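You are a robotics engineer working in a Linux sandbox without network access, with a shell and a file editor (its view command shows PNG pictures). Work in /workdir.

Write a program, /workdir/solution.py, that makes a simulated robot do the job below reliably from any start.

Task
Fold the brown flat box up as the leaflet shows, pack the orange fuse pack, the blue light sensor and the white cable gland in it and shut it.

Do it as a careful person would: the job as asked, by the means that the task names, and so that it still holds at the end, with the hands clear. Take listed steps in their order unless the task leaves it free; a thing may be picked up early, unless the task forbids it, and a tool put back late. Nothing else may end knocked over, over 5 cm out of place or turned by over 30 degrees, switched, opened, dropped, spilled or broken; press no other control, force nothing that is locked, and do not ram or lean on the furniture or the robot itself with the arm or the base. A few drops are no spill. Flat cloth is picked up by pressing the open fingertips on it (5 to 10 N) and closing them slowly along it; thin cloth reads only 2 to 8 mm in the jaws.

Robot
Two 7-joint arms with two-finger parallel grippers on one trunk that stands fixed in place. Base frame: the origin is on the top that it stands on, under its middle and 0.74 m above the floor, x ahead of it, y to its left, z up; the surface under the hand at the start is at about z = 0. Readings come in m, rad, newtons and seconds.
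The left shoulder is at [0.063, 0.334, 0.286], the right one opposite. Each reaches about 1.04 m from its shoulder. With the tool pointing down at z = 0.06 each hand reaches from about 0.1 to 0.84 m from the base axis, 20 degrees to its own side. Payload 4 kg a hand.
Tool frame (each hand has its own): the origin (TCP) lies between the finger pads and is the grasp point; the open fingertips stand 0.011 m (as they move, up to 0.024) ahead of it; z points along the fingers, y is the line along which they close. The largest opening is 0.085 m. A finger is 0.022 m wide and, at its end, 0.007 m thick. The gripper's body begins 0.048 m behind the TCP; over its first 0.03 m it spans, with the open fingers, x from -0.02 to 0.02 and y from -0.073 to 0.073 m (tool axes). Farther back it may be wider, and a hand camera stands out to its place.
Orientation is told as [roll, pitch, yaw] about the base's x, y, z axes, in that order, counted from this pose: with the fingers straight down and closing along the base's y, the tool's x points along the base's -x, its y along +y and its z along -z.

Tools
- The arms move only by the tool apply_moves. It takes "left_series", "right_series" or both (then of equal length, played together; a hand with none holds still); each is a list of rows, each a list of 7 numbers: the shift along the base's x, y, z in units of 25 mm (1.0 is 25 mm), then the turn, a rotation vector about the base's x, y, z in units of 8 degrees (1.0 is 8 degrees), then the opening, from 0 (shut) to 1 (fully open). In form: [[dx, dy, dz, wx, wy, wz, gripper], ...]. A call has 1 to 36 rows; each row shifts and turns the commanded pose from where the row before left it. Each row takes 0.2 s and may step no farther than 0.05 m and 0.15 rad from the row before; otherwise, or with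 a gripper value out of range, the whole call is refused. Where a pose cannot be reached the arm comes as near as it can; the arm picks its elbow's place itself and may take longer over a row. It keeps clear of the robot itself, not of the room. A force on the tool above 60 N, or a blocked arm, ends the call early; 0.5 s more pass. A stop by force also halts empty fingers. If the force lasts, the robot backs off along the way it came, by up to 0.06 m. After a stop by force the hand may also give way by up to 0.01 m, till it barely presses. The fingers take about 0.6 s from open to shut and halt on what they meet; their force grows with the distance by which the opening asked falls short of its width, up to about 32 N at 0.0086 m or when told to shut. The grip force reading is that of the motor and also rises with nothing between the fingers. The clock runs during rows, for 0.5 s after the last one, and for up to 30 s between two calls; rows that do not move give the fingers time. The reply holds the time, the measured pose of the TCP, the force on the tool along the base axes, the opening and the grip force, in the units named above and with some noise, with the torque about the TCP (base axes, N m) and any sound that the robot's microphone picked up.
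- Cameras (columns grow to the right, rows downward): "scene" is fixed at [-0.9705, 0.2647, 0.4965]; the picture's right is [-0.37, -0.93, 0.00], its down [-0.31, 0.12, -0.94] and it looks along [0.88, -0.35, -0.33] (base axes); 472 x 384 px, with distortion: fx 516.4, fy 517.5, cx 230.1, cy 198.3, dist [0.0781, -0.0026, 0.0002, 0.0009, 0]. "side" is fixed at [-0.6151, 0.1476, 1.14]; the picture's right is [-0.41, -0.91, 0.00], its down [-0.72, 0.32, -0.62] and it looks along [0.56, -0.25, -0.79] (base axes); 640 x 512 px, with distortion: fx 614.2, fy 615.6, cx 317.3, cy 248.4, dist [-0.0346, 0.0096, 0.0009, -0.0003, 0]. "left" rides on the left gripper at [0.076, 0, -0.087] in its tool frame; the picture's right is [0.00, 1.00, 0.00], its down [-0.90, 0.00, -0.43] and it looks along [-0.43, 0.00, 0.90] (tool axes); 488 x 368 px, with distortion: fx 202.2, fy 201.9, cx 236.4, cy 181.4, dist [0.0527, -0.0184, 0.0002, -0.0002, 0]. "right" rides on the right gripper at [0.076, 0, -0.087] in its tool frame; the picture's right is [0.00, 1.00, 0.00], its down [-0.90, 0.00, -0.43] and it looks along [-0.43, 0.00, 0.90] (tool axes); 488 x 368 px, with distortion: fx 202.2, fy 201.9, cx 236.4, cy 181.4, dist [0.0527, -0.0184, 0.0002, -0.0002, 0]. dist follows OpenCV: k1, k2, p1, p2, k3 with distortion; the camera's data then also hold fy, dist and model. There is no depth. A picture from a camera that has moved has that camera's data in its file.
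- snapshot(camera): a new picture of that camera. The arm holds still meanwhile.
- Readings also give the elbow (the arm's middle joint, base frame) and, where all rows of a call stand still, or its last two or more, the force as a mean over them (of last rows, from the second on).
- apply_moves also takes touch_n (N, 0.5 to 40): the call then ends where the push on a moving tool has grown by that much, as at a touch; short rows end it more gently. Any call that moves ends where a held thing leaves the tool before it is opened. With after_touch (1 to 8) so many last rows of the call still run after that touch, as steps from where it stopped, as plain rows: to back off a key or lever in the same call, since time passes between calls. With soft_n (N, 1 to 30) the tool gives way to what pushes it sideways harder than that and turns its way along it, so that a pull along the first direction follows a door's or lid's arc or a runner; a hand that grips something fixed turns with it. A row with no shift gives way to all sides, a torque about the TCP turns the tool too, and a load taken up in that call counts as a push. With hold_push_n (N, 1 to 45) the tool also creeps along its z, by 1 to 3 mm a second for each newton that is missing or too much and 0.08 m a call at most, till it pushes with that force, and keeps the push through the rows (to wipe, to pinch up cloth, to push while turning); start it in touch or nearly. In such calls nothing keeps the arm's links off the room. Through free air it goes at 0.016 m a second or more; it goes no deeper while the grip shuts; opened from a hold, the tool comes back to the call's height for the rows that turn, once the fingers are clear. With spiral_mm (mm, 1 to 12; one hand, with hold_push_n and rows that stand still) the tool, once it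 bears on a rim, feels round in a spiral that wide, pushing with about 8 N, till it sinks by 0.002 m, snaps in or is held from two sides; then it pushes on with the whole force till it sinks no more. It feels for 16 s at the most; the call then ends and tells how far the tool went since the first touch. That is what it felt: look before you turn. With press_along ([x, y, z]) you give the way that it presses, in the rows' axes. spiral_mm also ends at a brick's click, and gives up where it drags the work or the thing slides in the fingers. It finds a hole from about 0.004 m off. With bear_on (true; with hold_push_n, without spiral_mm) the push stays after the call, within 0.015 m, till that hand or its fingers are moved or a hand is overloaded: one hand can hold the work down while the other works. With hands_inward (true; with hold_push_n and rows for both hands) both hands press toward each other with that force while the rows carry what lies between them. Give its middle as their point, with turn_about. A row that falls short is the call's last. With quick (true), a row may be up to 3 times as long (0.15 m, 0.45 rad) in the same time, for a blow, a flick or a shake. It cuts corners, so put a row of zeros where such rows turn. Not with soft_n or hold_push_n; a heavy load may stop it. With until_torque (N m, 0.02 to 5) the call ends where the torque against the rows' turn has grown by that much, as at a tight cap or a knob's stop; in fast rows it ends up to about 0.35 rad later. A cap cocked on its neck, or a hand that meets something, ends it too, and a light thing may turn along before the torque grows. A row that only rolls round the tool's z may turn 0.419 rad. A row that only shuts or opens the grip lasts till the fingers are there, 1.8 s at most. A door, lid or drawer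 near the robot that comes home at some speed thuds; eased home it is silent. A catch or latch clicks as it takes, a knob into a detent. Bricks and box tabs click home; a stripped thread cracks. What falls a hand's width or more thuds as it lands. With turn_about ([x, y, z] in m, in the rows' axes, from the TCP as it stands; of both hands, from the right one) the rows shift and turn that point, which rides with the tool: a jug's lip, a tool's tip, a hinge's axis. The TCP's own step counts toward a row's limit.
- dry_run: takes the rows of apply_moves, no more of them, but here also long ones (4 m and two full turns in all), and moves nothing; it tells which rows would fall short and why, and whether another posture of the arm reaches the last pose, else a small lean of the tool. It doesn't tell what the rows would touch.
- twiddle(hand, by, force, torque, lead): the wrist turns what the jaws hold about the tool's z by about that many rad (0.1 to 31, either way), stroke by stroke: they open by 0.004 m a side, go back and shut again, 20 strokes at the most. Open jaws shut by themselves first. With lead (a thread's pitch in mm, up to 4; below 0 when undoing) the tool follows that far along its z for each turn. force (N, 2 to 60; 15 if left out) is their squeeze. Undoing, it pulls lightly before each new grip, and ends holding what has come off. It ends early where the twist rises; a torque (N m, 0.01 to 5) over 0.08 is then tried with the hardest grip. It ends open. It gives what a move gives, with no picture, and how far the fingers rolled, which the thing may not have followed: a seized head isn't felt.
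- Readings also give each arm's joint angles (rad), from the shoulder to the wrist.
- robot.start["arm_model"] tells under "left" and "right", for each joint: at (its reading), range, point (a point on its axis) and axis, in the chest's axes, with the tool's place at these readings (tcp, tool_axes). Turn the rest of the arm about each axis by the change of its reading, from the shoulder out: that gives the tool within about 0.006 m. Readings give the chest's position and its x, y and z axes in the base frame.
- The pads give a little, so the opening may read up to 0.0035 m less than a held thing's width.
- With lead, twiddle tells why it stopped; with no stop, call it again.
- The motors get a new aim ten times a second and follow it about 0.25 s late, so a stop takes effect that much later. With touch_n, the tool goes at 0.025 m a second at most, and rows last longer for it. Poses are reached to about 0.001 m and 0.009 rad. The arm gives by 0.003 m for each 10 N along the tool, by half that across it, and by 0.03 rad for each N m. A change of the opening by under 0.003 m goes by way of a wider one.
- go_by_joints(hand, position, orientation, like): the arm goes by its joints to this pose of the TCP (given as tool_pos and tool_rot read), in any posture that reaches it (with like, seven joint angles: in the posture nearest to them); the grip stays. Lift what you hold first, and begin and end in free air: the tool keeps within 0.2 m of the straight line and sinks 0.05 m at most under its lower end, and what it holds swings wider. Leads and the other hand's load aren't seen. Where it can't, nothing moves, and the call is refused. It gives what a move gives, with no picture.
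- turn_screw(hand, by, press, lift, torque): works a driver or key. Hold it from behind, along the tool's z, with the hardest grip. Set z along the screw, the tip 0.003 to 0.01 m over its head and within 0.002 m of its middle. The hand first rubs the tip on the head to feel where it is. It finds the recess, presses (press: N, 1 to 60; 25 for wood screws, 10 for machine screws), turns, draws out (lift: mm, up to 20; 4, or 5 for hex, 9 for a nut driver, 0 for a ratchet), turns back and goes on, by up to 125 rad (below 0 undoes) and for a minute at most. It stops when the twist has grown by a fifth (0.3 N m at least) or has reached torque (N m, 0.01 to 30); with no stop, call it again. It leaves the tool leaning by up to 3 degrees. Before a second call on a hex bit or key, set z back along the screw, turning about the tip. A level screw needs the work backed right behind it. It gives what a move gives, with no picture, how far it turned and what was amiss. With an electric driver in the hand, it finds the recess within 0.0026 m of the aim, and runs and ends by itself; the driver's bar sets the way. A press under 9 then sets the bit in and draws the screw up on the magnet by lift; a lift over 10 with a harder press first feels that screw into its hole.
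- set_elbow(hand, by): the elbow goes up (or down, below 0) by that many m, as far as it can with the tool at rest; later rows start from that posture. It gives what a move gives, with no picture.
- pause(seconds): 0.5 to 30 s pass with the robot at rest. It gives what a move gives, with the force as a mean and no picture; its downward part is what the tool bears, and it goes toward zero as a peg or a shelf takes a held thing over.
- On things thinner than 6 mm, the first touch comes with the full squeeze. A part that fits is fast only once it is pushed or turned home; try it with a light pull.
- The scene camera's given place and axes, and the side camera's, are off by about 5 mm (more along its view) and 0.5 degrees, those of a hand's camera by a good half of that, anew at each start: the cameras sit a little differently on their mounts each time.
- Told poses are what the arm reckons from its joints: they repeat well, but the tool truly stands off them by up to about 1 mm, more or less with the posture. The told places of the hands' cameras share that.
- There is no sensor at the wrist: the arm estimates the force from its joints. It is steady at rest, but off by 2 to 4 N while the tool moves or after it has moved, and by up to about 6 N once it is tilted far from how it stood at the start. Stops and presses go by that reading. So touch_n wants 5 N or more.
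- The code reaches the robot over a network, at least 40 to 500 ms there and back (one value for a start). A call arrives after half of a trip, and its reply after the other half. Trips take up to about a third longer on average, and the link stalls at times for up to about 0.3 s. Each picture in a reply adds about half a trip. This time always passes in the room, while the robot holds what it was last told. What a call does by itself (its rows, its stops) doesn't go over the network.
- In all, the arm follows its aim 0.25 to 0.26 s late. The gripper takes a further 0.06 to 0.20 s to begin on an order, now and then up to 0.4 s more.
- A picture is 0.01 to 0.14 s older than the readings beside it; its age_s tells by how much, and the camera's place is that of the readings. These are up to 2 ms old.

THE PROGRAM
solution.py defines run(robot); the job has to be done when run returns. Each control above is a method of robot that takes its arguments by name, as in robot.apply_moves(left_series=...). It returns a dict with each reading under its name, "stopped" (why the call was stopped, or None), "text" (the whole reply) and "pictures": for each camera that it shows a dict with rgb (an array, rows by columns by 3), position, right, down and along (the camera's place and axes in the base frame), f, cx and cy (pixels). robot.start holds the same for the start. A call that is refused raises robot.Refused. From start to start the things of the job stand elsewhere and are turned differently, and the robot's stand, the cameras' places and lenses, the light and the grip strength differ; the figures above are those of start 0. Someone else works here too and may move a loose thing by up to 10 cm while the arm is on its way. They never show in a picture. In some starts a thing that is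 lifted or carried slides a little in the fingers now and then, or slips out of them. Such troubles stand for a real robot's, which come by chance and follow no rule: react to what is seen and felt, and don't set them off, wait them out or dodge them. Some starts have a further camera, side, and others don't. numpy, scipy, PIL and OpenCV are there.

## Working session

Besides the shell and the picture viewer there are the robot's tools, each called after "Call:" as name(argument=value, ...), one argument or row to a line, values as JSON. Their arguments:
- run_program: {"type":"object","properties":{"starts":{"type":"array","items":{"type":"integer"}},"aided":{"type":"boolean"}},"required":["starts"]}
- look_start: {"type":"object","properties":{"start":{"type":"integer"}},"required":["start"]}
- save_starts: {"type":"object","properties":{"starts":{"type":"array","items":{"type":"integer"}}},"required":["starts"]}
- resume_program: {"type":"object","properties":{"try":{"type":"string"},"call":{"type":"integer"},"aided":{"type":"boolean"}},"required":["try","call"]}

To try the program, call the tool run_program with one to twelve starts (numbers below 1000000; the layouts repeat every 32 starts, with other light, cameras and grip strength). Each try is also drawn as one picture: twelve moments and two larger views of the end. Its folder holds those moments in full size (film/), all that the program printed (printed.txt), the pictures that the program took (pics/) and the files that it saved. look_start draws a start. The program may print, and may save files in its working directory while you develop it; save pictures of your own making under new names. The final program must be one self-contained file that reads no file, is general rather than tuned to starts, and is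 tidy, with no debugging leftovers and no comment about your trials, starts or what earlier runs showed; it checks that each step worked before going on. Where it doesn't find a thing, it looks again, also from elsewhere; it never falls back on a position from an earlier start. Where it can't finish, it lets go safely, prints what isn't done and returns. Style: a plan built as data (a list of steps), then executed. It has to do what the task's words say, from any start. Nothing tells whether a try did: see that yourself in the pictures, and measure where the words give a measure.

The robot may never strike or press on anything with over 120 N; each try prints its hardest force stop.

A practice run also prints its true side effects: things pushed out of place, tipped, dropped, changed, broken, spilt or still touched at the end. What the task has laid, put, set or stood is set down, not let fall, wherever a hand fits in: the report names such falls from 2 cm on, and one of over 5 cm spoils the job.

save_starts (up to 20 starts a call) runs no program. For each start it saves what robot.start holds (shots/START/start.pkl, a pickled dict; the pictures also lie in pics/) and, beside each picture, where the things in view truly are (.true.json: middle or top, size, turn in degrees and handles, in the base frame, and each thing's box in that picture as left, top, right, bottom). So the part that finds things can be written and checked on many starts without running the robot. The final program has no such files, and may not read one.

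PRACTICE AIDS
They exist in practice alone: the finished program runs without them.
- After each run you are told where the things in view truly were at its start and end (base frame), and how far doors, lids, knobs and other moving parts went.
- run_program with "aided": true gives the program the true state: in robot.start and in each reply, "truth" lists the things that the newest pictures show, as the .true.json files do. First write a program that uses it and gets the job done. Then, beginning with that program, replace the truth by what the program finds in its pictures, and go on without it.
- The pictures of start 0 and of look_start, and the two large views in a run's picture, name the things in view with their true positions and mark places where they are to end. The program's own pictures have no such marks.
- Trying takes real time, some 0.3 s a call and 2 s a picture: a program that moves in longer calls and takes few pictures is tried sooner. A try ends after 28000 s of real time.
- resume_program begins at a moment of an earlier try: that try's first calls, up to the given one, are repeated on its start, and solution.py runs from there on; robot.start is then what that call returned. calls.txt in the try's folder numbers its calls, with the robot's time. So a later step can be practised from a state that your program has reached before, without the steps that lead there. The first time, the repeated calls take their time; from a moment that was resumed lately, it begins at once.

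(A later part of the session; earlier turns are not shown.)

Call:
run_program(
  starts=[184,185,186,187,188,189,190,191,214,203,213,200],
)

```text
start 184: the program ran to its end; ended at 984 s after 474 calls; force stops 0; side effects: none; picture: runs/079_start184/film.png
truly, at the start (base frame, m): brown flat box middle [0.283, -0.349, 0.002], turned 24.0 degrees; orange fuse pack middle [0.468, -0.565, 0.009], turned 10.0 degrees; brown flat box inside top [0.282, -0.347, 0.003], turned 24.0 degrees; blue light sensor middle [0.574, -0.634, 0.009], turned 23.0 degrees; white cable gland middle [0.556, -0.554, 0.01], turned -41.0 degrees; leaflet middle [0.546, -0.141, 0.133], turned -56.0 degrees; brown flat box inner wall middle [0.351, -0.499, 0.002], turned to -0.0 degrees (shut 90.0, open 0.0); brown flat box wall top middle [0.339, -0.473, 0.002], turned to -0.0 degrees (shut 90.0, open 0.0); brown flat box front wall middle [0.327, -0.447, 0.002], turned to -0.0 degrees (shut 90.0, open 0.0); brown flat box left front ear middle [0.216, -0.497, 0.002], turned to -0.0 degrees (shut 90.0, open 0.0); brown flat box right front ear middle [0.439, -0.397, 0.002], turned to -0.0 degrees (shut 90.0, open 0.0); brown flat box right lid wing middle [0.298, -0.109, 0.002], turned to 0.0 degrees (shut 90.0, open 0.0); brown flat box right back ear middle [0.351, -0.202, 0.002], turned to 0.0 degrees (shut 90.0, open 0.0); brown flat box left side middle [0.172, -0.399, 0.002], turned to 0.0 degrees (shut 90.0, open 0.0); brown flat box right side middle [0.395, -0.299, 0.002], turned to 0.0 degrees (shut 90.0, open 0.0)
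truly, at the end (base frame, m): brown flat box middle [0.353, -0.392, 0.002], turned 35.0 degrees; orange fuse pack middle [0.319, -0.419, 0.012], turned 36.0 degrees; brown flat box inside top [0.352, -0.391, 0.003], turned 35.0 degrees; blue light sensor middle [0.397, -0.367, 0.012], turned 35.0 degrees; white cable gland middle [0.329, -0.363, 0.013], turned -56.0 degrees; brown flat box wall top middle [0.398, -0.457, 0.053], turned to 88.6 degrees (shut 90.0, open 0.0); brown flat box front wall middle [0.4, -0.459, 0.027], turned to 89.4 degrees (shut 90.0, open 0.0); brown flat box lid middle [0.349, -0.387, 0.049], turned to 93.7 degrees (shut 90.0, open 0.0); brown flat box inner wall middle [0.396, -0.454, 0.028], turned to 90.6 degrees (shut 90.0, open 0.0); brown flat box lid flap middle [0.393, -0.45, 0.025], turned to 86.2 degrees (shut 90.0, open 0.0); brown flat box back wall middle [0.306, -0.325, 0.027], turned to 88.7 degrees (shut 90.0, open 0.0); brown flat box left front ear middle [0.343, -0.495, 0.027], turned to 89.6 degrees (shut 90.0, open 0.0); brown flat box right front ear middle [0.453, -0.418, 0.027], turned to 89.6 degrees (shut 90.0, open 0.0); brown flat box left back ear middle [0.252, -0.367, 0.027], turned to 89.5 degrees (shut 90.0, open 0.0); brown flat box right back ear middle [0.363, -0.289, 0.027], turned to 89.5 degrees (shut 90.0, open 0.0); brown flat box left lid wing middle [0.277, -0.441, 0.03], turned to 97.0 degrees (shut 90.0, open 0.0)
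truly, parts that move: brown flat box inner wall turns from 90 (shut) to 0 (open) degrees: -0 at the start, -0 to 107.6 on the way, 90.6 at the end; brown flat box wall top turns from 90 (shut) to 0 (open) degrees: -0 at the start, -0 to 98.2 on the way, 88.6 at the end; brown flat box front wall turns from 90 (shut) to 0 (open) degrees: -0 at the start, -0.1 to 91.1 on the way, 89.4 at the end; brown flat box left front ear turns from 90 (shut) to 0 (open) degrees: -0 at the start, -34.6 to 144.8 on the way, 89.6 at the end; brown flat box right front ear turns from 90 (shut) to 0 (open) degrees: -0 at the start, -20.3 to 151 on the way, 89.6 at the end; brown flat box right lid wing turns from 90 (shut) to 0 (open) degrees: 0 at the start, 0 to 165.8 on the way, 96.8 at the end; brown flat box right back ear turns from 90 (shut) to 0 (open) degrees: 0 at the start, -20.5 to 149.1 on the way, 89.5 at the end; brown flat box left side turns from 90 (shut) to 0 (open) degrees: 0 at the start, 0 to 150.3 on the way, 90.3 at the end
done: fold the sides up
done: turn the left back ear in
done: turn the right back ear in
done: turn the left front ear in
done: turn the right front ear in
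done: crease the front wall
done: roll the inner wall in and lock its tabs
done: see that the left back ear is still in
done: see that the right back ear is still in
done: fold the lid's left wing
done: fold the lid's right wing
done: fold the lid's flap
done: fold the back wall up
done: pack the orange fuse pack
done: pack the blue light sensor
done: pack the white cable gland
done: shut the lid

start 185: the program ran to its end; ended at 1010 s after 499 calls; force stops 0; side effects: none; picture: runs/079_start185/film.png
truly, at the start (base frame, m): brown flat box middle [0.391, -0.37, 0.002], turned 49.0 degrees; orange fuse pack middle [0.325, -0.593, 0.009], turned 94.0 degrees; brown flat box inside top [0.389, -0.369, 0.003], turned 49.0 degrees; blue light sensor middle [0.48, -0.689, 0.009], turned -156.0 degrees; white cable gland middle [0.6, -0.504, 0.01], turned -40.0 degrees; brown flat box left front ear middle [0.392, -0.533, 0.002], turned to -0.0 degrees (shut 90.0, open 0.0); brown flat box right lid wing middle [0.302, -0.147, 0.002], turned to 0.0 degrees (shut 90.0, open 0.0); leaflet middle [0.569, -0.18, 0.133], turned -44.0 degrees; brown flat box right back ear middle [0.389, -0.208, 0.002], turned to 0.0 degrees (shut 90.0, open 0.0); brown flat box inner wall middle [0.515, -0.477, 0.002], turned to -0.0 degrees (shut 90.0, open 0.0); brown flat box wall top middle [0.494, -0.459, 0.002], turned to -0.0 degrees (shut 90.0, open 0.0); brown flat box front wall middle [0.472, -0.44, 0.002], turned to -0.0 degrees (shut 90.0, open 0.0); brown flat box left side middle [0.311, -0.463, 0.002], turned to 0.0 degrees (shut 90.0, open 0.0); brown flat box lid middle [0.232, -0.233, 0.002], turned to 0.0 degrees (shut 90.0, open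 0.0); brown flat box lid flap middle [0.158, -0.17, 0.002], turned to 0.0 degrees (shut 90.0, open 0.0); brown flat box right side middle [0.47, -0.277, 0.002], turned to 0.0 degrees (shut 90.0, open 0.0)
truly, at the end (base frame, m): brown flat box middle [0.37, -0.301, 0.002], turned 48.0 degrees; orange fuse pack middle [0.345, -0.334, 0.012], turned 48.0 degrees; brown flat box inside top [0.369, -0.299, 0.003], turned 48.0 degrees; blue light sensor middle [0.394, -0.276, 0.012], turned -132.0 degrees; white cable gland middle [0.352, -0.285, 0.022], turned 136.0 degrees; brown flat box wall top middle [0.429, -0.353, 0.053], turned to 85.9 degrees (shut 90.0, open 0.0); brown flat box front wall middle [0.431, -0.355, 0.027], turned to 89.5 degrees (shut 90.0, open 0.0); brown flat box lid middle [0.365, -0.296, 0.05], turned to 94.5 degrees (shut 90.0, open 0.0); brown flat box inner wall middle [0.426, -0.35, 0.028], turned to 93.2 degrees (shut 90.0, open 0.0); brown flat box lid flap middle [0.422, -0.347, 0.026], turned to 85.3 degrees (shut 90.0, open 0.0); brown flat box back wall middle [0.308, -0.246, 0.027], turned to 87.7 degrees (shut 90.0, open 0.0); brown flat box right front ear middle [0.473, -0.302, 0.027], turned to 89.6 degrees (shut 90.0, open 0.0); brown flat box left front ear middle [0.384, -0.403, 0.027], turned to 89.6 degrees (shut 90.0, open 0.0); brown flat box right back ear middle [0.356, -0.198, 0.027], turned to 89.5 degrees (shut 90.0, open 0.0); brown flat box left back ear middle [0.266, -0.299, 0.027], turned to 89.5 degrees (shut 90.0, open 0.0); brown flat box right lid wing middle [0.426, -0.231, 0.03], turned to 97.3 degrees (shut 90.0, open 0.0)
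truly, parts that move: brown flat box left front ear turns from 90 (shut) to 0 (open) degrees: -0 at the start, -35.4 to 149.5 on the way, 89.6 at the end; brown flat box right lid wing turns from 90 (shut) to 0 (open) degrees: 0 at the start, 0 to 166.6 on the way, 97.3 at the end; brown flat box right back ear turns from 90 (shut) to 0 (open) degrees: 0 at the start, -24.3 to 145.8 on the way, 89.5 at the end; brown flat box inner wall turns from 90 (shut) to 0 (open) degrees: -0 at the start, -0 to 110.2 on the way, 93.2 at the end; brown flat box wall top turns from 90 (shut) to 0 (open) degrees: -0 at the start, -0 to 98.2 on the way, 85.9 at the end; brown flat box front wall turns from 90 (shut) to 0 (open) degrees: -0 at the start, -0.1 to 90.9 on the way, 89.5 at the end; brown flat box left side turns from 90 (shut) to 0 (open) degrees: 0 at the start, 0 to 150.5 on the way, 90.2 at the end; brown flat box lid turns from 90 (shut) to 0 (open) degrees: 0 at the start, -0.7 to 94.5 on the way, 94.5 at the end
done: fold the sides up
done: turn the left back ear in
done: turn the right back ear in
done: turn the left front ear in
done: turn the right front ear in
done: crease the front wall
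done: roll the inner wall in and lock its tabs
done: see that the left back ear is still in
done: see that the right back ear is still in
done: fold the lid's left wing
done: fold the lid's right wing
done: fold the lid's flap
done: fold the back wall up
done: pack the orange fuse pack
moving the blue light sensor: the fingers are empty
done: pack the blue light sensor
moving the white cable gland: stopped in row 23 (right hand): the held thing left the tool; the commanded pose is now the measured one
pack the white cable gland: no hand can take the white cable gland to its place
pack the white cable gland: not yet as it should be
done: pack the white cable gland
done: shut the lid

start 186: the program ran to its end; ended at 905 s after 450 calls; force stops 0; side effects: none; picture: runs/079_start186/film.png
truly, at the start (base frame, m): brown flat box middle [0.259, -0.377, 0.002], turned 24.0 degrees; orange fuse pack middle [0.652, -0.553, 0.009], turned -156.0 degrees; brown flat box inside top [0.259, -0.375, 0.003], turned 24.0 degrees; blue light sensor middle [0.543, -0.667, 0.009], turned 29.0 degrees; white cable gland middle [0.564, -0.42, 0.01], turned -15.0 degrees; leaflet middle [0.568, -0.107, 0.133], turned -49.0 degrees; brown flat box inner wall middle [0.326, -0.527, 0.002], turned to -0.0 degrees (shut 90.0, open 0.0); brown flat box wall top middle [0.315, -0.501, 0.002], turned to -0.0 degrees (shut 90.0, open 0.0); brown flat box right front ear middle [0.414, -0.425, 0.002], turned to -0.0 degrees (shut 90.0, open 0.0); brown flat box front wall middle [0.303, -0.475, 0.002], turned to -0.0 degrees (shut 90.0, open 0.0); brown flat box right side middle [0.371, -0.327, 0.002], turned to 0.0 degrees (shut 90.0, open 0.0); brown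 flat box left front ear middle [0.192, -0.525, 0.002], turned to -0.0 degrees (shut 90.0, open 0.0); brown flat box left side middle [0.148, -0.427, 0.002], turned to 0.0 degrees (shut 90.0, open 0.0); brown flat box right back ear middle [0.327, -0.23, 0.002], turned to 0.0 degrees (shut 90.0, open 0.0); brown flat box back wall middle [0.216, -0.279, 0.002], turned to -0.0 degrees (shut 90.0, open 0.0); brown flat box right lid wing middle [0.275, -0.137, 0.002], turned to 0.0 degrees (shut 90.0, open 0.0)
truly, at the end (base frame, m): brown flat box middle [0.335, -0.402, 0.002], turned 3.0 degrees; orange fuse pack middle [0.295, -0.408, 0.012], turned -176.0 degrees; brown flat box inside top [0.335, -0.4, 0.003], turned 3.0 degrees; blue light sensor middle [0.383, -0.4, 0.012], turned 3.0 degrees; white cable gland middle [0.332, -0.365, 0.013], turned -87.0 degrees; brown flat box wall top middle [0.339, -0.48, 0.053], turned to 87.9 degrees (shut 90.0, open 0.0); brown flat box front wall middle [0.339, -0.483, 0.027], turned to 89.4 degrees (shut 90.0, open 0.0); brown flat box inner wall middle [0.339, -0.476, 0.028], turned to 91.3 degrees (shut 90.0, open 0.0); brown flat box lid middle [0.335, -0.395, 0.05], turned to 94.6 degrees (shut 90.0, open 0.0); brown flat box lid flap middle [0.338, -0.472, 0.025], turned to 85.2 degrees (shut 90.0, open 0.0); brown flat box back wall middle [0.331, -0.319, 0.027], turned to 87.7 degrees (shut 90.0, open 0.0); brown flat box left front ear middle [0.272, -0.483, 0.027], turned to 89.6 degrees (shut 90.0, open 0.0); brown flat box right front ear middle [0.406, -0.476, 0.027], turned to 89.6 degrees (shut 90.0, open 0.0); brown flat box left back ear middle [0.263, -0.327, 0.027], turned to 89.5 degrees (shut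 90.0, open 0.0); brown flat box right back ear middle [0.399, -0.32, 0.027], turned to 89.5 degrees (shut 90.0, open 0.0); brown flat box left lid wing middle [0.245, -0.402, 0.03], turned to 96.7 degrees (shut 90.0, open 0.0)
truly, parts that move: brown flat box inner wall turns from 90 (shut) to 0 (open) degrees: -0 at the start, -0 to 107.9 on the way, 91.3 at the end; brown flat box wall top turns from 90 (shut) to 0 (open) degrees: -0 at the start, -0 to 98 on the way, 87.9 at the end; brown flat box right front ear turns from 90 (shut) to 0 (open) degrees: -0 at the start, -22.4 to 147.8 on the way, 89.6 at the end; brown flat box front wall turns from 90 (shut) to 0 (open) degrees: -0 at the start, -0.1 to 91.3 on the way, 89.4 at the end; brown flat box right side turns from 90 (shut) to 0 (open) degrees: 0 at the start, 0 to 146.2 on the way, 89 at the end; brown flat box left front ear turns from 90 (shut) to 0 (open) degrees: -0 at the start, -32.4 to 148.3 on the way, 89.6 at the end; brown flat box left side turns from 90 (shut) to 0 (open) degrees: 0 at the start, 0 to 149.7 on the way, 90.1 at the end; brown flat box right back ear turns from 90 (shut) to 0 (open) degrees: 0 at the start, -22.7 to 146.1 on the way, 89.5 at the end
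done: fold the sides up
done: turn the left back ear in
done: turn the right back ear in
done: turn the left front ear in
done: turn the right front ear in
done: crease the front wall
done: roll the inner wall in and lock its tabs
done: see that the left back ear is still in
done: see that the right back ear is still in
done: fold the lid's left wing
done: fold the lid's right wing
done: fold the lid's flap
done: fold the back wall up
done: pack the orange fuse pack
done: pack the blue light sensor
done: pack the white cable gland
done: shut the lid

start 187: the program ran to its end; ended at 932 s after 455 calls; force stops 0; side effects: none; picture: runs/079_start187/film.png
truly, at the start (base frame, m): brown flat box middle [0.363, -0.41, 0.002], turned 51.0 degrees; orange fuse pack middle [0.468, -0.692, 0.009], turned -172.0 degrees; brown flat box inside top [0.362, -0.409, 0.003], turned 51.0 degrees; blue light sensor middle [0.295, -0.593, 0.009], turned -140.0 degrees; white cable gland middle [0.546, -0.508, 0.01], turned -61.0 degrees; leaflet middle [0.474, -0.121, 0.133], turned -49.0 degrees; brown flat box front wall middle [0.446, -0.478, 0.002], turned to -0.0 degrees (shut 90.0, open 0.0); brown flat box wall top middle [0.469, -0.496, 0.002], turned to -0.0 degrees (shut 90.0, open 0.0); brown flat box inner wall middle [0.491, -0.514, 0.002], turned to -0.0 degrees (shut 90.0, open 0.0); brown flat box left front ear middle [0.369, -0.573, 0.002], turned to -0.0 degrees (shut 90.0, open 0.0); brown flat box right lid wing middle [0.268, -0.189, 0.002], turned to 0.0 degrees (shut 90.0, open 0.0); brown flat box left side middle [0.286, -0.505, 0.002], turned to 0.0 degrees (shut 90.0, open 0.0); brown flat box right back ear middle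 [0.357, -0.248, 0.002], turned to 0.0 degrees (shut 90.0, open 0.0); brown flat box right front ear middle [0.523, -0.383, 0.002], turned to -0.0 degrees (shut 90.0, open 0.0); brown flat box right side middle [0.44, -0.315, 0.002], turned to 0.0 degrees (shut 90.0, open 0.0); brown flat box back wall middle [0.28, -0.342, 0.002], turned to -0.0 degrees (shut 90.0, open 0.0)
truly, at the end (base frame, m): brown flat box middle [0.332, -0.403, 0.002], turned 30.0 degrees; orange fuse pack middle [0.296, -0.429, 0.012], turned -149.0 degrees; brown flat box inside top [0.331, -0.402, 0.003], turned 30.0 degrees; blue light sensor middle [0.362, -0.39, 0.012], turned -151.0 degrees; white cable gland middle [0.311, -0.374, 0.013], turned -61.0 degrees; brown flat box wall top middle [0.371, -0.471, 0.053], turned to 88.9 degrees (shut 90.0, open 0.0); brown flat box front wall middle [0.373, -0.474, 0.027], turned to 89.4 degrees (shut 90.0, open 0.0); brown flat box inner wall middle [0.37, -0.468, 0.028], turned to 90.3 degrees (shut 90.0, open 0.0); brown flat box lid middle [0.329, -0.398, 0.049], turned to 94.5 degrees (shut 90.0, open 0.0); brown flat box lid flap middle [0.367, -0.464, 0.025], turned to 85.3 degrees (shut 90.0, open 0.0); brown flat box back wall middle [0.291, -0.332, 0.027], turned to 88.0 degrees (shut 90.0, open 0.0); brown flat box left front ear middle [0.313, -0.505, 0.027], turned to 89.6 degrees (shut 90.0, open 0.0); brown flat box right front ear middle [0.43, -0.438, 0.027], turned to 89.6 degrees (shut 90.0, open 0.0); brown flat box right back ear middle [0.352, -0.301, 0.027], turned to 89.5 degrees (shut 90.0, open 0.0); brown flat box left back ear middle [0.234, -0.369, 0.027], turned to 89.9 degrees (shut 90.0, open 0.0); brown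 flat box left lid wing middle [0.252, -0.444, 0.03], turned to 97.0 degrees (shut 90.0, open 0.0)
truly, parts that move: brown flat box front wall turns from 90 (shut) to 0 (open) degrees: -0 at the start, -0.1 to 90.8 on the way, 89.4 at the end; brown flat box wall top turns from 90 (shut) to 0 (open) degrees: -0 at the start, -0 to 98.3 on the way, 88.9 at the end; brown flat box inner wall turns from 90 (shut) to 0 (open) degrees: -0 at the start, -0 to 111.2 on the way, 90.3 at the end; brown flat box left front ear turns from 90 (shut) to 0 (open) degrees: -0 at the start, -27.8 to 147.3 on the way, 89.6 at the end; brown flat box right lid wing turns from 90 (shut) to 0 (open) degrees: 0 at the start, 0 to 163.8 on the way, 95.8 at the end; brown flat box left side turns from 90 (shut) to 0 (open) degrees: 0 at the start, 0 to 148.4 on the way, 90.2 at the end; brown flat box right back ear turns from 90 (shut) to 0 (open) degrees: 0 at the start, -25.7 to 145.7 on the way, 89.5 at the end; brown flat box right front ear turns from 90 (shut) to 0 (open) degrees: -0 at the start, -25.4 to 149.2 on the way, 89.6 at the end
done: fold the sides up
done: turn the left back ear in
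done: turn the right back ear in
done: turn the left front ear in
done: turn the right front ear in
done: crease the front wall
done: roll the inner wall in and lock its tabs
done: see that the left back ear is still in
done: see that the right back ear is still in
done: fold the lid's left wing
done: fold the lid's right wing
done: fold the lid's flap
done: fold the back wall up
done: pack the orange fuse pack
done: pack the blue light sensor
done: pack the white cable gland
done: shut the lid

start 188: the program ran to its end; ended at 1051 s after 460 calls; force stops 0; side effects: none; picture: runs/079_start188/film.png
truly, at the start (base frame, m): brown flat box middle [0.246, -0.407, 0.002], turned 59.0 degrees; orange fuse pack middle [0.573, -0.389, 0.009], turned -12.0 degrees; brown flat box inside top [0.245, -0.406, 0.003], turned 59.0 degrees; blue light sensor middle [0.347, -0.645, 0.009], turned 126.0 degrees; white cable gland middle [0.525, -0.539, 0.01], turned -19.0 degrees; leaflet middle [0.429, -0.075, 0.133], turned -35.0 degrees; brown flat box inner wall middle [0.387, -0.491, 0.002], turned to -0.0 degrees (shut 90.0, open 0.0); brown flat box wall top middle [0.363, -0.477, 0.002], turned to -0.0 degrees (shut 90.0, open 0.0); brown flat box front wall middle [0.338, -0.462, 0.002], turned to -0.0 degrees (shut 90.0, open 0.0); brown flat box left front ear middle [0.276, -0.567, 0.002], turned to -0.0 degrees (shut 90.0, open 0.0); brown flat box right front ear middle [0.401, -0.358, 0.002], turned to -0.0 degrees (shut 90.0, open 0.0); brown flat box left side middle [0.183, -0.512, 0.002], turned to 0.0 degrees (shut 90.0, open 0.0); brown flat box right side middle [0.309, -0.302, 0.002], turned to 0.0 degrees (shut 90.0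, open 0.0); brown flat box back wall middle [0.154, -0.352, 0.002], turned to -0.0 degrees (shut 90.0, open 0.0); brown flat box left back ear middle [0.092, -0.457, 0.002], turned to 0.0 degrees (shut 90.0, open 0.0)
truly, at the end (base frame, m): brown flat box middle [0.407, -0.362, 0.002], turned 39.0 degrees; orange fuse pack middle [0.379, -0.39, 0.012], turned 39.0 degrees; brown flat box inside top [0.406, -0.361, 0.003], turned 39.0 degrees; blue light sensor middle [0.444, -0.339, 0.012], turned 39.0 degrees; white cable gland middle [0.387, -0.334, 0.013], turned -50.0 degrees; brown flat box wall top middle [0.457, -0.423, 0.053], turned to 87.3 degrees (shut 90.0, open 0.0); brown flat box front wall middle [0.459, -0.426, 0.027], turned to 89.4 degrees (shut 90.0, open 0.0); brown flat box lid middle [0.403, -0.357, 0.049], turned to 94.2 degrees (shut 90.0, open 0.0); brown flat box inner wall middle [0.454, -0.42, 0.028], turned to 91.9 degrees (shut 90.0, open 0.0); brown flat box back wall middle [0.355, -0.299, 0.027], turned to 88.3 degrees (shut 90.0, open 0.0); brown flat box lid flap middle [0.452, -0.417, 0.025], turned to 85.7 degrees (shut 90.0, open 0.0); brown flat box right front ear middle [0.509, -0.381, 0.027], turned to 89.6 degrees (shut 90.0, open 0.0); brown flat box left front ear middle [0.405, -0.465, 0.026], turned to 89.6 degrees (shut 90.0, open 0.0); brown flat box right back ear middle [0.41, -0.258, 0.027], turned to 89.5 degrees (shut 90.0, open 0.0); brown flat box left back ear middle [0.305, -0.344, 0.026], turned to 89.9 degrees (shut 90.0, open 0.0); brown flat box right lid wing middle [0.474, -0.302, 0.03], turned to 96.3 degrees (shut 90.0, open 0.0)
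truly, parts that move: brown flat box inner wall turns from 90 (shut) to 0 (open) degrees: -0 at the start, -0 to 109.4 on the way, 91.9 at the end; brown flat box wall top turns from 90 (shut) to 0 (open) degrees: -0 at the start, -0 to 98.4 on the way, 87.3 at the end; brown flat box front wall turns from 90 (shut) to 0 (open) degrees: -0 at the start, -0.1 to 90.6 on the way, 89.4 at the end; brown flat box left front ear turns from 90 (shut) to 0 (open) degrees: -0 at the start, -65.1 to 150.9 on the way, 89.6 at the end; brown flat box right front ear turns from 90 (shut) to 0 (open) degrees: -0 at the start, -40.3 to 146.8 on the way, 89.6 at the end; brown flat box left side turns from 90 (shut) to 0 (open) degrees: 0 at the start, 0 to 158.5 on the way, 91.2 at the end; brown flat box right side turns from 90 (shut) to 0 (open) degrees: 0 at the start, 0 to 151.5 on the way, 89.3 at the end; brown flat box back wall turns from 90 (shut) to 0 (open) degrees: -0 at the start, -0.1 to 90.5 on the way, 88.3 at the end
fold the sides up: not yet as it should be
done: fold the sides up
done: turn the left back ear in
done: turn the right back ear in
done: turn the left front ear in
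done: turn the right front ear in
done: crease the front wall
done: roll the inner wall in and lock its tabs
done: see that the left back ear is still in
done: see that the right back ear is still in
done: fold the lid's left wing
done: fold the lid's right wing
done: fold the lid's flap
done: fold the back wall up
done: pack the orange fuse pack
done: pack the blue light sensor
done: pack the white cable gland
done: shut the lid

start 189: the program ran to its end; ended at 988 s after 441 calls; force stops 0; side effects: none; picture: runs/079_start189/film.png
truly, at the start (base frame, m): brown flat box middle [0.283, -0.35, 0.002], turned 59.0 degrees; orange fuse pack middle [0.542, -0.247, 0.009], turned 20.0 degrees; brown flat box inside top [0.282, -0.349, 0.003], turned 59.0 degrees; blue light sensor middle [0.355, -0.619, 0.009], turned 114.0 degrees; white cable gland middle [0.504, -0.511, 0.01], turned -25.0 degrees; leaflet middle [0.42, 0.015, 0.133], turned -35.0 degrees; brown flat box inner wall middle [0.424, -0.436, 0.002], turned to -0.0 degrees (shut 90.0, open 0.0); brown flat box wall top middle [0.4, -0.421, 0.002], turned to -0.0 degrees (shut 90.0, open 0.0); brown flat box left front ear middle [0.311, -0.51, 0.002], turned to -0.0 degrees (shut 90.0, open 0.0); brown flat box front wall middle [0.375, -0.406, 0.002], turned to -0.0 degrees (shut 90.0, open 0.0); brown flat box right front ear middle [0.439, -0.302, 0.002], turned to -0.0 degrees (shut 90.0, open 0.0); brown flat box right side middle [0.347, -0.245, 0.002], turned to 0.0 degrees (shut 90.0, open 0.0); brown flat box left side middle [0.22, -0.454, 0.002], turned to 0.0 degrees (shut 90.0, open 0.0); brown flat box right back ear middle [0.256, -0.19, 0.002],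 turned to 0.0 degrees (shut 90.0, open 0.0)
truly, at the end (base frame, m): brown flat box middle [0.451, -0.314, 0.002], turned 38.0 degrees; orange fuse pack middle [0.418, -0.343, 0.012], turned 39.0 degrees; blue light sensor middle [0.488, -0.288, 0.012], turned 38.0 degrees; white cable gland middle [0.429, -0.286, 0.013], turned -53.0 degrees; brown flat box wall top middle [0.499, -0.376, 0.053], turned to 86.8 degrees (shut 90.0, open 0.0); brown flat box front wall middle [0.501, -0.379, 0.027], turned to 89.4 degrees (shut 90.0, open 0.0); brown flat box inner wall middle [0.497, -0.373, 0.028], turned to 92.4 degrees (shut 90.0, open 0.0); brown flat box lid middle [0.446, -0.309, 0.049], turned to 94.8 degrees (shut 90.0, open 0.0); brown flat box lid flap middle [0.494, -0.369, 0.025], turned to 85.0 degrees (shut 90.0, open 0.0); brown flat box back wall middle [0.4, -0.249, 0.027], turned to 87.7 degrees (shut 90.0, open 0.0); brown flat box left front ear middle [0.446, -0.417, 0.027], turned to 89.6 degrees (shut 90.0, open 0.0); brown flat box left back ear middle [0.349, -0.294, 0.027], turned to 89.5 degrees (shut 90.0, open 0.0); brown flat box right back ear middle [0.456, -0.211, 0.027], turned to 89.5 degrees (shut 90.0, open 0.0); brown flat box left lid wing middle [0.378, -0.366, 0.03], turned to 97.8 degrees (shut 90.0, open 0.0); brown flat box right lid wing middle [0.518, -0.255, 0.03], turned to 97.0 degrees (shut 90.0, open 0.0); brown flat box left side middle [0.375, -0.374, 0.027], turned to 89.8 degrees (shut 90.0, open 0.0)
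truly, parts that move: brown flat box inner wall turns from 90 (shut) to 0 (open) degrees: -0 at the start, -0 to 107.1 on the way, 92.4 at the end; brown flat box wall top turns from 90 (shut) to 0 (open) degrees: -0 at the start, -0 to 98.3 on the way, 86.8 at the end; brown flat box left front ear turns from 90 (shut) to 0 (open) degrees: -0 at the start, -51.9 to 147.4 on the way, 89.6 at the end; brown flat box front wall turns from 90 (shut) to 0 (open) degrees: -0 at the start, -0.1 to 90.6 on the way, 89.4 at the end; brown flat box right front ear turns from 90 (shut) to 0 (open) degrees: -0 at the start, -33.8 to 147.4 on the way, 89.6 at the end; brown flat box right side turns from 90 (shut) to 0 (open) degrees: 0 at the start, -0.1 to 150.1 on the way, 89.9 at the end; brown flat box left side turns from 90 (shut) to 0 (open) degrees: 0 at the start, 0 to 155.2 on the way, 89.8 at the end; brown flat box right back ear turns from 90 (shut) to 0 (open) degrees: 0 at the start, -34.2 to 148.4 on the way, 89.5 at the end
done: fold the sides up
done: turn the left back ear in
done: turn the right back ear in
done: turn the left front ear in
done: turn the right front ear in
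done: crease the front wall
done: roll the inner wall in and lock its tabs
done: see that the left back ear is still in
done: see that the right back ear is still in
done: fold the lid's left wing
done: fold the lid's right wing
done: fold the lid's flap
done: fold the back wall up
done: pack the orange fuse pack
done: pack the blue light sensor
done: pack the white cable gland
done: shut the lid

start 190: the program ran to its end; ended at 1125 s after 475 calls; force stops 0; side effects: none; picture: runs/079_start190/film.png
truly, at the start (base frame, m): brown flat box middle [0.225, -0.394, 0.002], turned 50.0 degrees; orange fuse pack middle [0.481, -0.3, 0.009], turned -124.0 degrees; brown flat box inside top [0.224, -0.393, 0.003], turned 50.0 degrees; blue light sensor middle [0.501, -0.537, 0.009], turned 174.0 degrees; white cable gland middle [0.457, -0.452, 0.01], turned -37.0 degrees; leaflet middle [0.313, 0.029, 0.133], turned -51.0 degrees; brown flat box inner wall middle [0.352, -0.499, 0.002], turned to -0.0 degrees (shut 90.0, open 0.0); brown flat box wall top middle [0.33, -0.481, 0.002], turned to -0.0 degrees (shut 90.0, open 0.0); brown flat box front wall middle [0.308, -0.462, 0.002], turned to -0.0 degrees (shut 90.0, open 0.0); brown flat box right front ear middle [0.386, -0.368, 0.002], turned to -0.0 degrees (shut 90.0, open 0.0); brown flat box left front ear middle [0.23, -0.556, 0.002], turned to -0.0 degrees (shut 90.0, open 0.0); brown flat box right side middle [0.303, -0.3, 0.002], turned to 0.0 degrees (shut 90.0, open 0.0); brown flat box right back ear middle [0.22, -0.232, 0.002], turned to 0.0 degrees (shut 90.0, open 0.0); brown flat box left side middle [0.147, -0.488, 0.002], turned to 0.0 degrees (shut 90.0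, open 0.0); brown flat box right lid wing middle [0.132, -0.172, 0.002], turned to 0.0 degrees (shut 90.0, open 0.0)
truly, at the end (base frame, m): brown flat box middle [0.38, -0.382, 0.002], turned 32.0 degrees; orange fuse pack middle [0.344, -0.41, 0.012], turned -147.0 degrees; brown flat box inside top [0.379, -0.381, 0.003], turned 32.0 degrees; blue light sensor middle [0.415, -0.367, 0.012], turned -148.0 degrees; white cable gland middle [0.361, -0.352, 0.013], turned -58.0 degrees; brown flat box wall top middle [0.422, -0.449, 0.053], turned to 90.3 degrees (shut 90.0, open 0.0); brown flat box front wall middle [0.423, -0.452, 0.027], turned to 89.4 degrees (shut 90.0, open 0.0); brown flat box inner wall middle [0.42, -0.446, 0.027], turned to 88.9 degrees (shut 90.0, open 0.0); brown flat box lid middle [0.376, -0.376, 0.049], turned to 94.8 degrees (shut 90.0, open 0.0); brown flat box lid flap middle [0.417, -0.442, 0.025], turned to 85.0 degrees (shut 90.0, open 0.0); brown flat box back wall middle [0.336, -0.312, 0.027], turned to 87.7 degrees (shut 90.0, open 0.0); brown flat box left front ear middle [0.365, -0.484, 0.027], turned to 89.6 degrees (shut 90.0, open 0.0); brown flat box right front ear middle [0.479, -0.413, 0.027], turned to 89.6 degrees (shut 90.0, open 0.0); brown flat box left back ear middle [0.281, -0.352, 0.027], turned to 89.5 degrees (shut 90.0, open 0.0); brown flat box right back ear middle [0.396, -0.28, 0.027], turned to 89.5 degrees (shut 90.0, open 0.0); brown flat box left lid wing middle [0.302, -0.426, 0.03], turned to 97.4 degrees (shut 90.0, open 0.0)
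truly, parts that move: brown flat box inner wall turns from 90 (shut) to 0 (open) degrees: -0 at the start, -0 to 107 on the way, 88.9 at the end; brown flat box wall top turns from 90 (shut) to 0 (open) degrees: -0 at the start, -0 to 98.2 on the way, 90.3 at the end; brown flat box front wall turns from 90 (shut) to 0 (open) degrees: -0 at the start, -0.1 to 90.6 on the way, 89.4 at the end; brown flat box right front ear turns from 90 (shut) to 0 (open) degrees: -0 at the start, -27.8 to 148.4 on the way, 89.6 at the end; brown flat box left front ear turns from 90 (shut) to 0 (open) degrees: -0 at the start, -36.7 to 147.6 on the way, 89.6 at the end; brown flat box right side turns from 90 (shut) to 0 (open) degrees: 0 at the start, 0 to 148.3 on the way, 89.2 at the end; brown flat box right back ear turns from 90 (shut) to 0 (open) degrees: 0 at the start, -27.8 to 145.9 on the way, 89.5 at the end; brown flat box left side turns from 90 (shut) to 0 (open) degrees: 0 at the start, 0 to 150.9 on the way, 90.3 at the end
done: fold the sides up
done: turn the left back ear in
done: turn the right back ear in
done: turn the left front ear in
done: turn the right front ear in
done: crease the front wall
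done: roll the inner wall in and lock its tabs
done: see that the left back ear is still in
done: see that the right back ear is still in
done: fold the lid's left wing
done: fold the lid's right wing
done: fold the lid's flap
done: fold the back wall up
moving the orange fuse pack: the fingers are empty
done: pack the orange fuse pack
done: pack the blue light sensor
done: pack the white cable gland
done: shut the lid

start 191: the program ran to its end; ended at 985 s after 438 calls; force stops 0; side effects: none; picture: runs/079_start191/film.png
truly, at the start (base frame, m): brown flat box middle [0.274, -0.14, 0.002], turned 171.0 degrees; orange fuse pack middle [0.137, 0.072, 0.009], turned 93.0 degrees; brown flat box inside top [0.274, -0.142, 0.003], turned 171.0 degrees; blue light sensor middle [0.258, 0.113, 0.009], turned 137.0 degrees; white cable gland middle [0.068, 0.075, 0.01], turned 66.0 degrees; brown flat box left back ear middle [0.379, -0.264, 0.002], turned to 0.0 degrees (shut 90.0, open 0.0); brown flat box left side middle [0.395, -0.158, 0.002], turned to 0.0 degrees (shut 90.0, open 0.0); brown flat box left lid wing middle [0.353, -0.367, 0.002], turned to 0.0 degrees (shut 90.0, open 0.0); brown flat box inner wall middle [0.299, 0.023, 0.002], turned to -0.0 degrees (shut 90.0, open 0.0); brown flat box left front ear middle [0.411, -0.052, 0.002], turned to -0.0 degrees (shut 90.0, open 0.0); brown flat box wall top middle [0.295, -0.005, 0.002], turned to -0.0 degrees (shut 90.0, open 0.0); brown flat box back wall middle [0.258, -0.246, 0.002], turned to -0.0 degrees (shut 90.0, open 0.0); brown flat box front wall middle [0.29, -0.034, 0.002], turned to -0.0 degrees (shut 90.0, open 0.0); brown flat box lid middle [0.243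, -0.347, 0.002], turned to 0.0 degrees (shut 90.0, open 0.0); brown flat box lid flap middle [0.228, -0.443, 0.002], turned to 0.0 degrees (shut 90.0, open 0.0); brown flat box right front ear middle [0.17, -0.015, 0.002], turned to -0.0 degrees (shut 90.0, open 0.0)
truly, at the end (base frame, m): brown flat box middle [0.238, 0.14, 0.002], turned -98.0 degrees; orange fuse pack middle [0.241, 0.182, 0.012], turned 82.0 degrees; brown flat box inside top [0.24, 0.14, 0.003], turned -98.0 degrees; blue light sensor middle [0.229, 0.097, 0.012], turned -98.0 degrees; white cable gland middle [0.272, 0.139, 0.013], turned 170.0 degrees; brown flat box wall top middle [0.16, 0.15, 0.053], turned to 88.3 degrees (shut 90.0, open 0.0); brown flat box front wall middle [0.157, 0.151, 0.027], turned to 89.4 degrees (shut 90.0, open 0.0); brown flat box inner wall middle [0.164, 0.15, 0.028], turned to 90.9 degrees (shut 90.0, open 0.0); brown flat box lid flap middle [0.169, 0.149, 0.031], turned to 87.1 degrees (shut 90.0, open 0.0); brown flat box lid middle [0.245, 0.139, 0.052], turned to 92.6 degrees (shut 90.0, open 0.0); brown flat box back wall middle [0.32, 0.129, 0.027], turned to 87.6 degrees (shut 90.0, open 0.0); brown flat box right front ear middle [0.151, 0.083, 0.027], turned to 89.6 degrees (shut 90.0, open 0.0); brown flat box left front ear middle [0.169, 0.217, 0.027], turned to 89.6 degrees (shut 90.0, open 0.0); brown flat box left back ear middle [0.325, 0.197, 0.027], turned to 89.4 degrees (shut 90.0, open 0.0); brown flat box right back ear middle [0.307, 0.062, 0.027], turned to 89.4 degrees (shut 90.0, open 0.0); brown flat box left lid wing middle [0.254, 0.228, 0.033], turned to 97.0 degrees (shut 90.0, open 0.0)
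truly, parts that move: brown flat box left back ear turns from 90 (shut) to 0 (open) degrees: 0 at the start, -40.7 to 154.6 on the way, 89.4 at the end; brown flat box left side turns from 90 (shut) to 0 (open) degrees: 0 at the start, 0 to 151.9 on the way, 89.1 at the end; brown flat box left lid wing turns from 90 (shut) to 0 (open) degrees: 0 at the start, 0 to 165.6 on the way, 97 at the end; brown flat box inner wall turns from 90 (shut) to 0 (open) degrees: -0 at the start, -0 to 106.8 on the way, 90.9 at the end; brown flat box left front ear turns from 90 (shut) to 0 (open) degrees: -0 at the start, -40.3 to 147.5 on the way, 89.6 at the end; brown flat box wall top turns from 90 (shut) to 0 (open) degrees: -0 at the start, -0 to 98.1 on the way, 88.3 at the end; brown flat box back wall turns from 90 (shut) to 0 (open) degrees: -0 at the start, -0.5 to 90.5 on the way, 87.6 at the end; brown flat box front wall turns from 90 (shut) to 0 (open) degrees: -0 at the start, -0.1 to 90.6 on the way, 89.4 at the end
done: fold the sides up
done: turn the left back ear in
done: turn the right back ear in
done: turn the left front ear in
done: turn the right front ear in
done: crease the front wall
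done: roll the inner wall in and lock its tabs
done: see that the left back ear is still in
done: see that the right back ear is still in
done: fold the lid's left wing
done: fold the lid's right wing
done: fold the lid's flap
done: fold the back wall up
done: pack the orange fuse pack
done: pack the blue light sensor
done: pack the white cable gland
done: shut the lid

start 214: the program ran to its end; ended at 959 s after 446 calls; force stops 0; side effects: none; picture: runs/079_start214/film.png
truly, at the start (base frame, m): brown flat box middle [0.212, -0.179, 0.002], turned -179.0 degrees; orange fuse pack middle [0.196, 0.08, 0.009], turned -15.0 degrees; brown flat box inside top [0.212, -0.181, 0.003], turned -179.0 degrees; blue light sensor middle [0.245, 0.247, 0.009], turned -128.0 degrees; white cable gland middle [0.145, 0.188, 0.01], turned 135.0 degrees; brown flat box left back ear middle [0.335, -0.284, 0.002], turned to 0.0 degrees (shut 90.0, open 0.0); brown flat box left side middle [0.334, -0.178, 0.002], turned to 0.0 degrees (shut 90.0, open 0.0); brown flat box left lid wing middle [0.326, -0.39, 0.002], turned to 0.0 degrees (shut 90.0, open 0.0); brown flat box left front ear middle [0.333, -0.07, 0.002], turned to -0.0 degrees (shut 90.0, open 0.0); brown flat box inner wall middle [0.21, -0.014, 0.002], turned to -0.0 degrees (shut 90.0, open 0.0); brown flat box back wall middle [0.213, -0.286, 0.002], turned to -0.0 degrees (shut 90.0, open 0.0); brown flat box wall top middle [0.21, -0.043, 0.002], turned to -0.0 degrees (shut 90.0, open 0.0); brown flat box lid middle [0.215, -0.388, 0.002], turned to 0.0 degrees (shut 90.0, open 0.0)
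truly, at the end (base frame, m): brown flat box middle [0.194, -0.138, 0.002], turned -91.0 degrees; orange fuse pack middle [0.193, -0.096, 0.012], turned 89.0 degrees; brown flat box inside top [0.195, -0.138, 0.003], turned -91.0 degrees; blue light sensor middle [0.188, -0.183, 0.012], turned -90.0 degrees; white cable gland middle [0.237, -0.138, 0.013], turned 179.0 degrees; brown flat box wall top middle [0.115, -0.137, 0.053], turned to 88.5 degrees (shut 90.0, open 0.0); brown flat box front wall middle [0.112, -0.137, 0.027], turned to 89.4 degrees (shut 90.0, open 0.0); brown flat box lid middle [0.201, -0.138, 0.052], turned to 92.9 degrees (shut 90.0, open 0.0); brown flat box inner wall middle [0.119, -0.137, 0.028], turned to 90.7 degrees (shut 90.0, open 0.0); brown flat box lid flap middle [0.123, -0.137, 0.03], turned to 86.8 degrees (shut 90.0, open 0.0); brown flat box back wall middle [0.276, -0.14, 0.027], turned to 87.6 degrees (shut 90.0, open 0.0); brown flat box left front ear middle [0.116, -0.07, 0.027], turned to 89.6 degrees (shut 90.0, open 0.0); brown flat box right front ear middle [0.114, -0.204, 0.027], turned to 89.6 degrees (shut 90.0, open 0.0); brown flat box right back ear middle [0.271, -0.208, 0.027], turned to 89.5 degrees (shut 90.0, open 0.0); brown flat box left back ear middle [0.273, -0.071, 0.027], turned to 89.4 degrees (shut 90.0, open 0.0); brown flat box right lid wing middle [0.196, -0.228, 0.032], turned to 96.8 degrees (shut 90.0, open 0.0)
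truly, parts that move: brown flat box left back ear turns from 90 (shut) to 0 (open) degrees: 0 at the start, -41.5 to 155.5 on the way, 89.4 at the end; brown flat box left side turns from 90 (shut) to 0 (open) degrees: 0 at the start, 0 to 152.1 on the way, 89.1 at the end; brown flat box left lid wing turns from 90 (shut) to 0 (open) degrees: 0 at the start, 0 to 166.8 on the way, 97.8 at the end; brown flat box left front ear turns from 90 (shut) to 0 (open) degrees: -0 at the start, -41.1 to 147.4 on the way, 89.6 at the end; brown flat box inner wall turns from 90 (shut) to 0 (open) degrees: -0 at the start, -0 to 106.3 on the way, 90.7 at the end; brown flat box back wall turns from 90 (shut) to 0 (open) degrees: -0 at the start, -0.2 to 90.5 on the way, 87.6 at the end; brown flat box wall top turns from 90 (shut) to 0 (open) degrees: -0 at the start, -0 to 98.1 on the way, 88.5 at the end; brown flat box lid turns from 90 (shut) to 0 (open) degrees: 0 at the start, -0.7 to 92.9 on the way, 92.9 at the end
done: fold the sides up
done: turn the left back ear in
done: turn the right back ear in
done: turn the left front ear in
done: turn the right front ear in
done: crease the front wall
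done: roll the inner wall in and lock its tabs
done: see that the left back ear is still in
done: see that the right back ear is still in
done: fold the lid's left wing
done: fold the lid's right wing
done: fold the lid's flap
done: fold the back wall up
done: pack the orange fuse pack
done: pack the blue light sensor
done: pack the white cable gland
done: shut the lid

start 203: the program ran to its end; ended at 1079 s after 473 calls; force stops 0; side effects: none; picture: runs/079_start203/film.png
truly, at the start (base frame, m): brown flat box middle [0.241, -0.388, 0.002], turned 28.0 degrees; orange fuse pack middle [0.442, -0.701, 0.009], turned 169.0 degrees; brown flat box inside top [0.241, -0.387, 0.003], turned 28.0 degrees; blue light sensor middle [0.419, -0.588, 0.009], turned 55.0 degrees; white cable gland middle [0.499, -0.381, 0.01], turned -6.0 degrees; leaflet middle [0.363, -0.03, 0.133], turned -25.0 degrees; brown flat box right front ear middle [0.399, -0.427, 0.002], turned to -0.0 degrees (shut 90.0, open 0.0); brown flat box inner wall middle [0.318, -0.534, 0.002], turned to -0.0 degrees (shut 90.0, open 0.0); brown flat box wall top middle [0.304, -0.509, 0.002], turned to -0.0 degrees (shut 90.0, open 0.0); brown flat box front wall middle [0.291, -0.483, 0.002], turned to -0.0 degrees (shut 90.0, open 0.0); brown flat box right side middle [0.35, -0.332, 0.002], turned to 0.0 degrees (shut 90.0, open 0.0); brown flat box left front ear middle [0.183, -0.54, 0.002], turned to -0.0 degrees (shut 90.0, open 0.0)
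truly, at the end (base frame, m): brown flat box middle [0.383, -0.381, 0.002], turned 35.0 degrees; orange fuse pack middle [0.356, -0.408, 0.012], turned -144.0 degrees; brown flat box inside top [0.382, -0.379, 0.003], turned 35.0 degrees; blue light sensor middle [0.428, -0.356, 0.012], turned 34.0 degrees; white cable gland middle [0.364, -0.351, 0.013], turned -55.0 degrees; brown flat box wall top middle [0.428, -0.445, 0.053], turned to 88.9 degrees (shut 90.0, open 0.0); brown flat box front wall middle [0.43, -0.448, 0.027], turned to 89.4 degrees (shut 90.0, open 0.0); brown flat box lid middle [0.379, -0.375, 0.05], turned to 94.4 degrees (shut 90.0, open 0.0); brown flat box inner wall middle [0.425, -0.442, 0.028], turned to 90.3 degrees (shut 90.0, open 0.0); brown flat box lid flap middle [0.423, -0.439, 0.025], turned to 85.3 degrees (shut 90.0, open 0.0); brown flat box back wall middle [0.336, -0.313, 0.027], turned to 87.8 degrees (shut 90.0, open 0.0); brown flat box left front ear middle [0.372, -0.483, 0.027], turned to 89.6 degrees (shut 90.0, open 0.0); brown flat box right front ear middle [0.483, -0.407, 0.027], turned to 89.6 degrees (shut 90.0, open 0.0); brown flat box left back ear middle [0.283, -0.355, 0.027], turned to 89.8 degrees (shut 90.0, open 0.0); brown flat box left lid wing middle [0.307, -0.428, 0.03], turned to 97.3 degrees (shut 90.0, open 0.0); brown flat box right lid wing middle [0.454, -0.326, 0.03], turned to 97.6 degrees (shut 90.0, open 0.0)
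truly, parts that move: brown flat box right front ear turns from 90 (shut) to 0 (open) degrees: -0 at the start, -22.6 to 148.2 on the way, 89.6 at the end; brown flat box inner wall turns from 90 (shut) to 0 (open) degrees: -0 at the start, -0 to 109.5 on the way, 90.3 at the end; brown flat box wall top turns from 90 (shut) to 0 (open) degrees: -0 at the start, -0 to 98.1 on the way, 88.9 at the end; brown flat box front wall turns from 90 (shut) to 0 (open) degrees: -0 at the start, -0.1 to 91.1 on the way, 89.4 at the end; brown flat box right side turns from 90 (shut) to 0 (open) degrees: 0 at the start, 0 to 146.2 on the way, 89.1 at the end; brown flat box left front ear turns from 90 (shut) to 0 (open) degrees: -0 at the start, -33.9 to 144.6 on the way, 89.6 at the end; brown flat box right lid wing turns from 90 (shut) to 0 (open) degrees: 0 at the start, 0 to 166.8 on the way, 97.6 at the end; brown flat box lid turns from 90 (shut) to 0 (open) degrees: 0 at the start, -0.7 to 94.4 on the way, 94.4 at the end
done: fold the sides up
done: turn the left back ear in
done: turn the right back ear in
done: turn the left front ear in
done: turn the right front ear in
done: crease the front wall
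done: roll the inner wall in and lock its tabs
done: see that the left back ear is still in
done: see that the right back ear is still in
done: fold the lid's left wing
done: fold the lid's right wing
done: fold the lid's flap
done: fold the back wall up
done: pack the orange fuse pack
done: pack the blue light sensor
moving the white cable gland: the fingers are empty
done: pack the white cable gland
done: shut the lid

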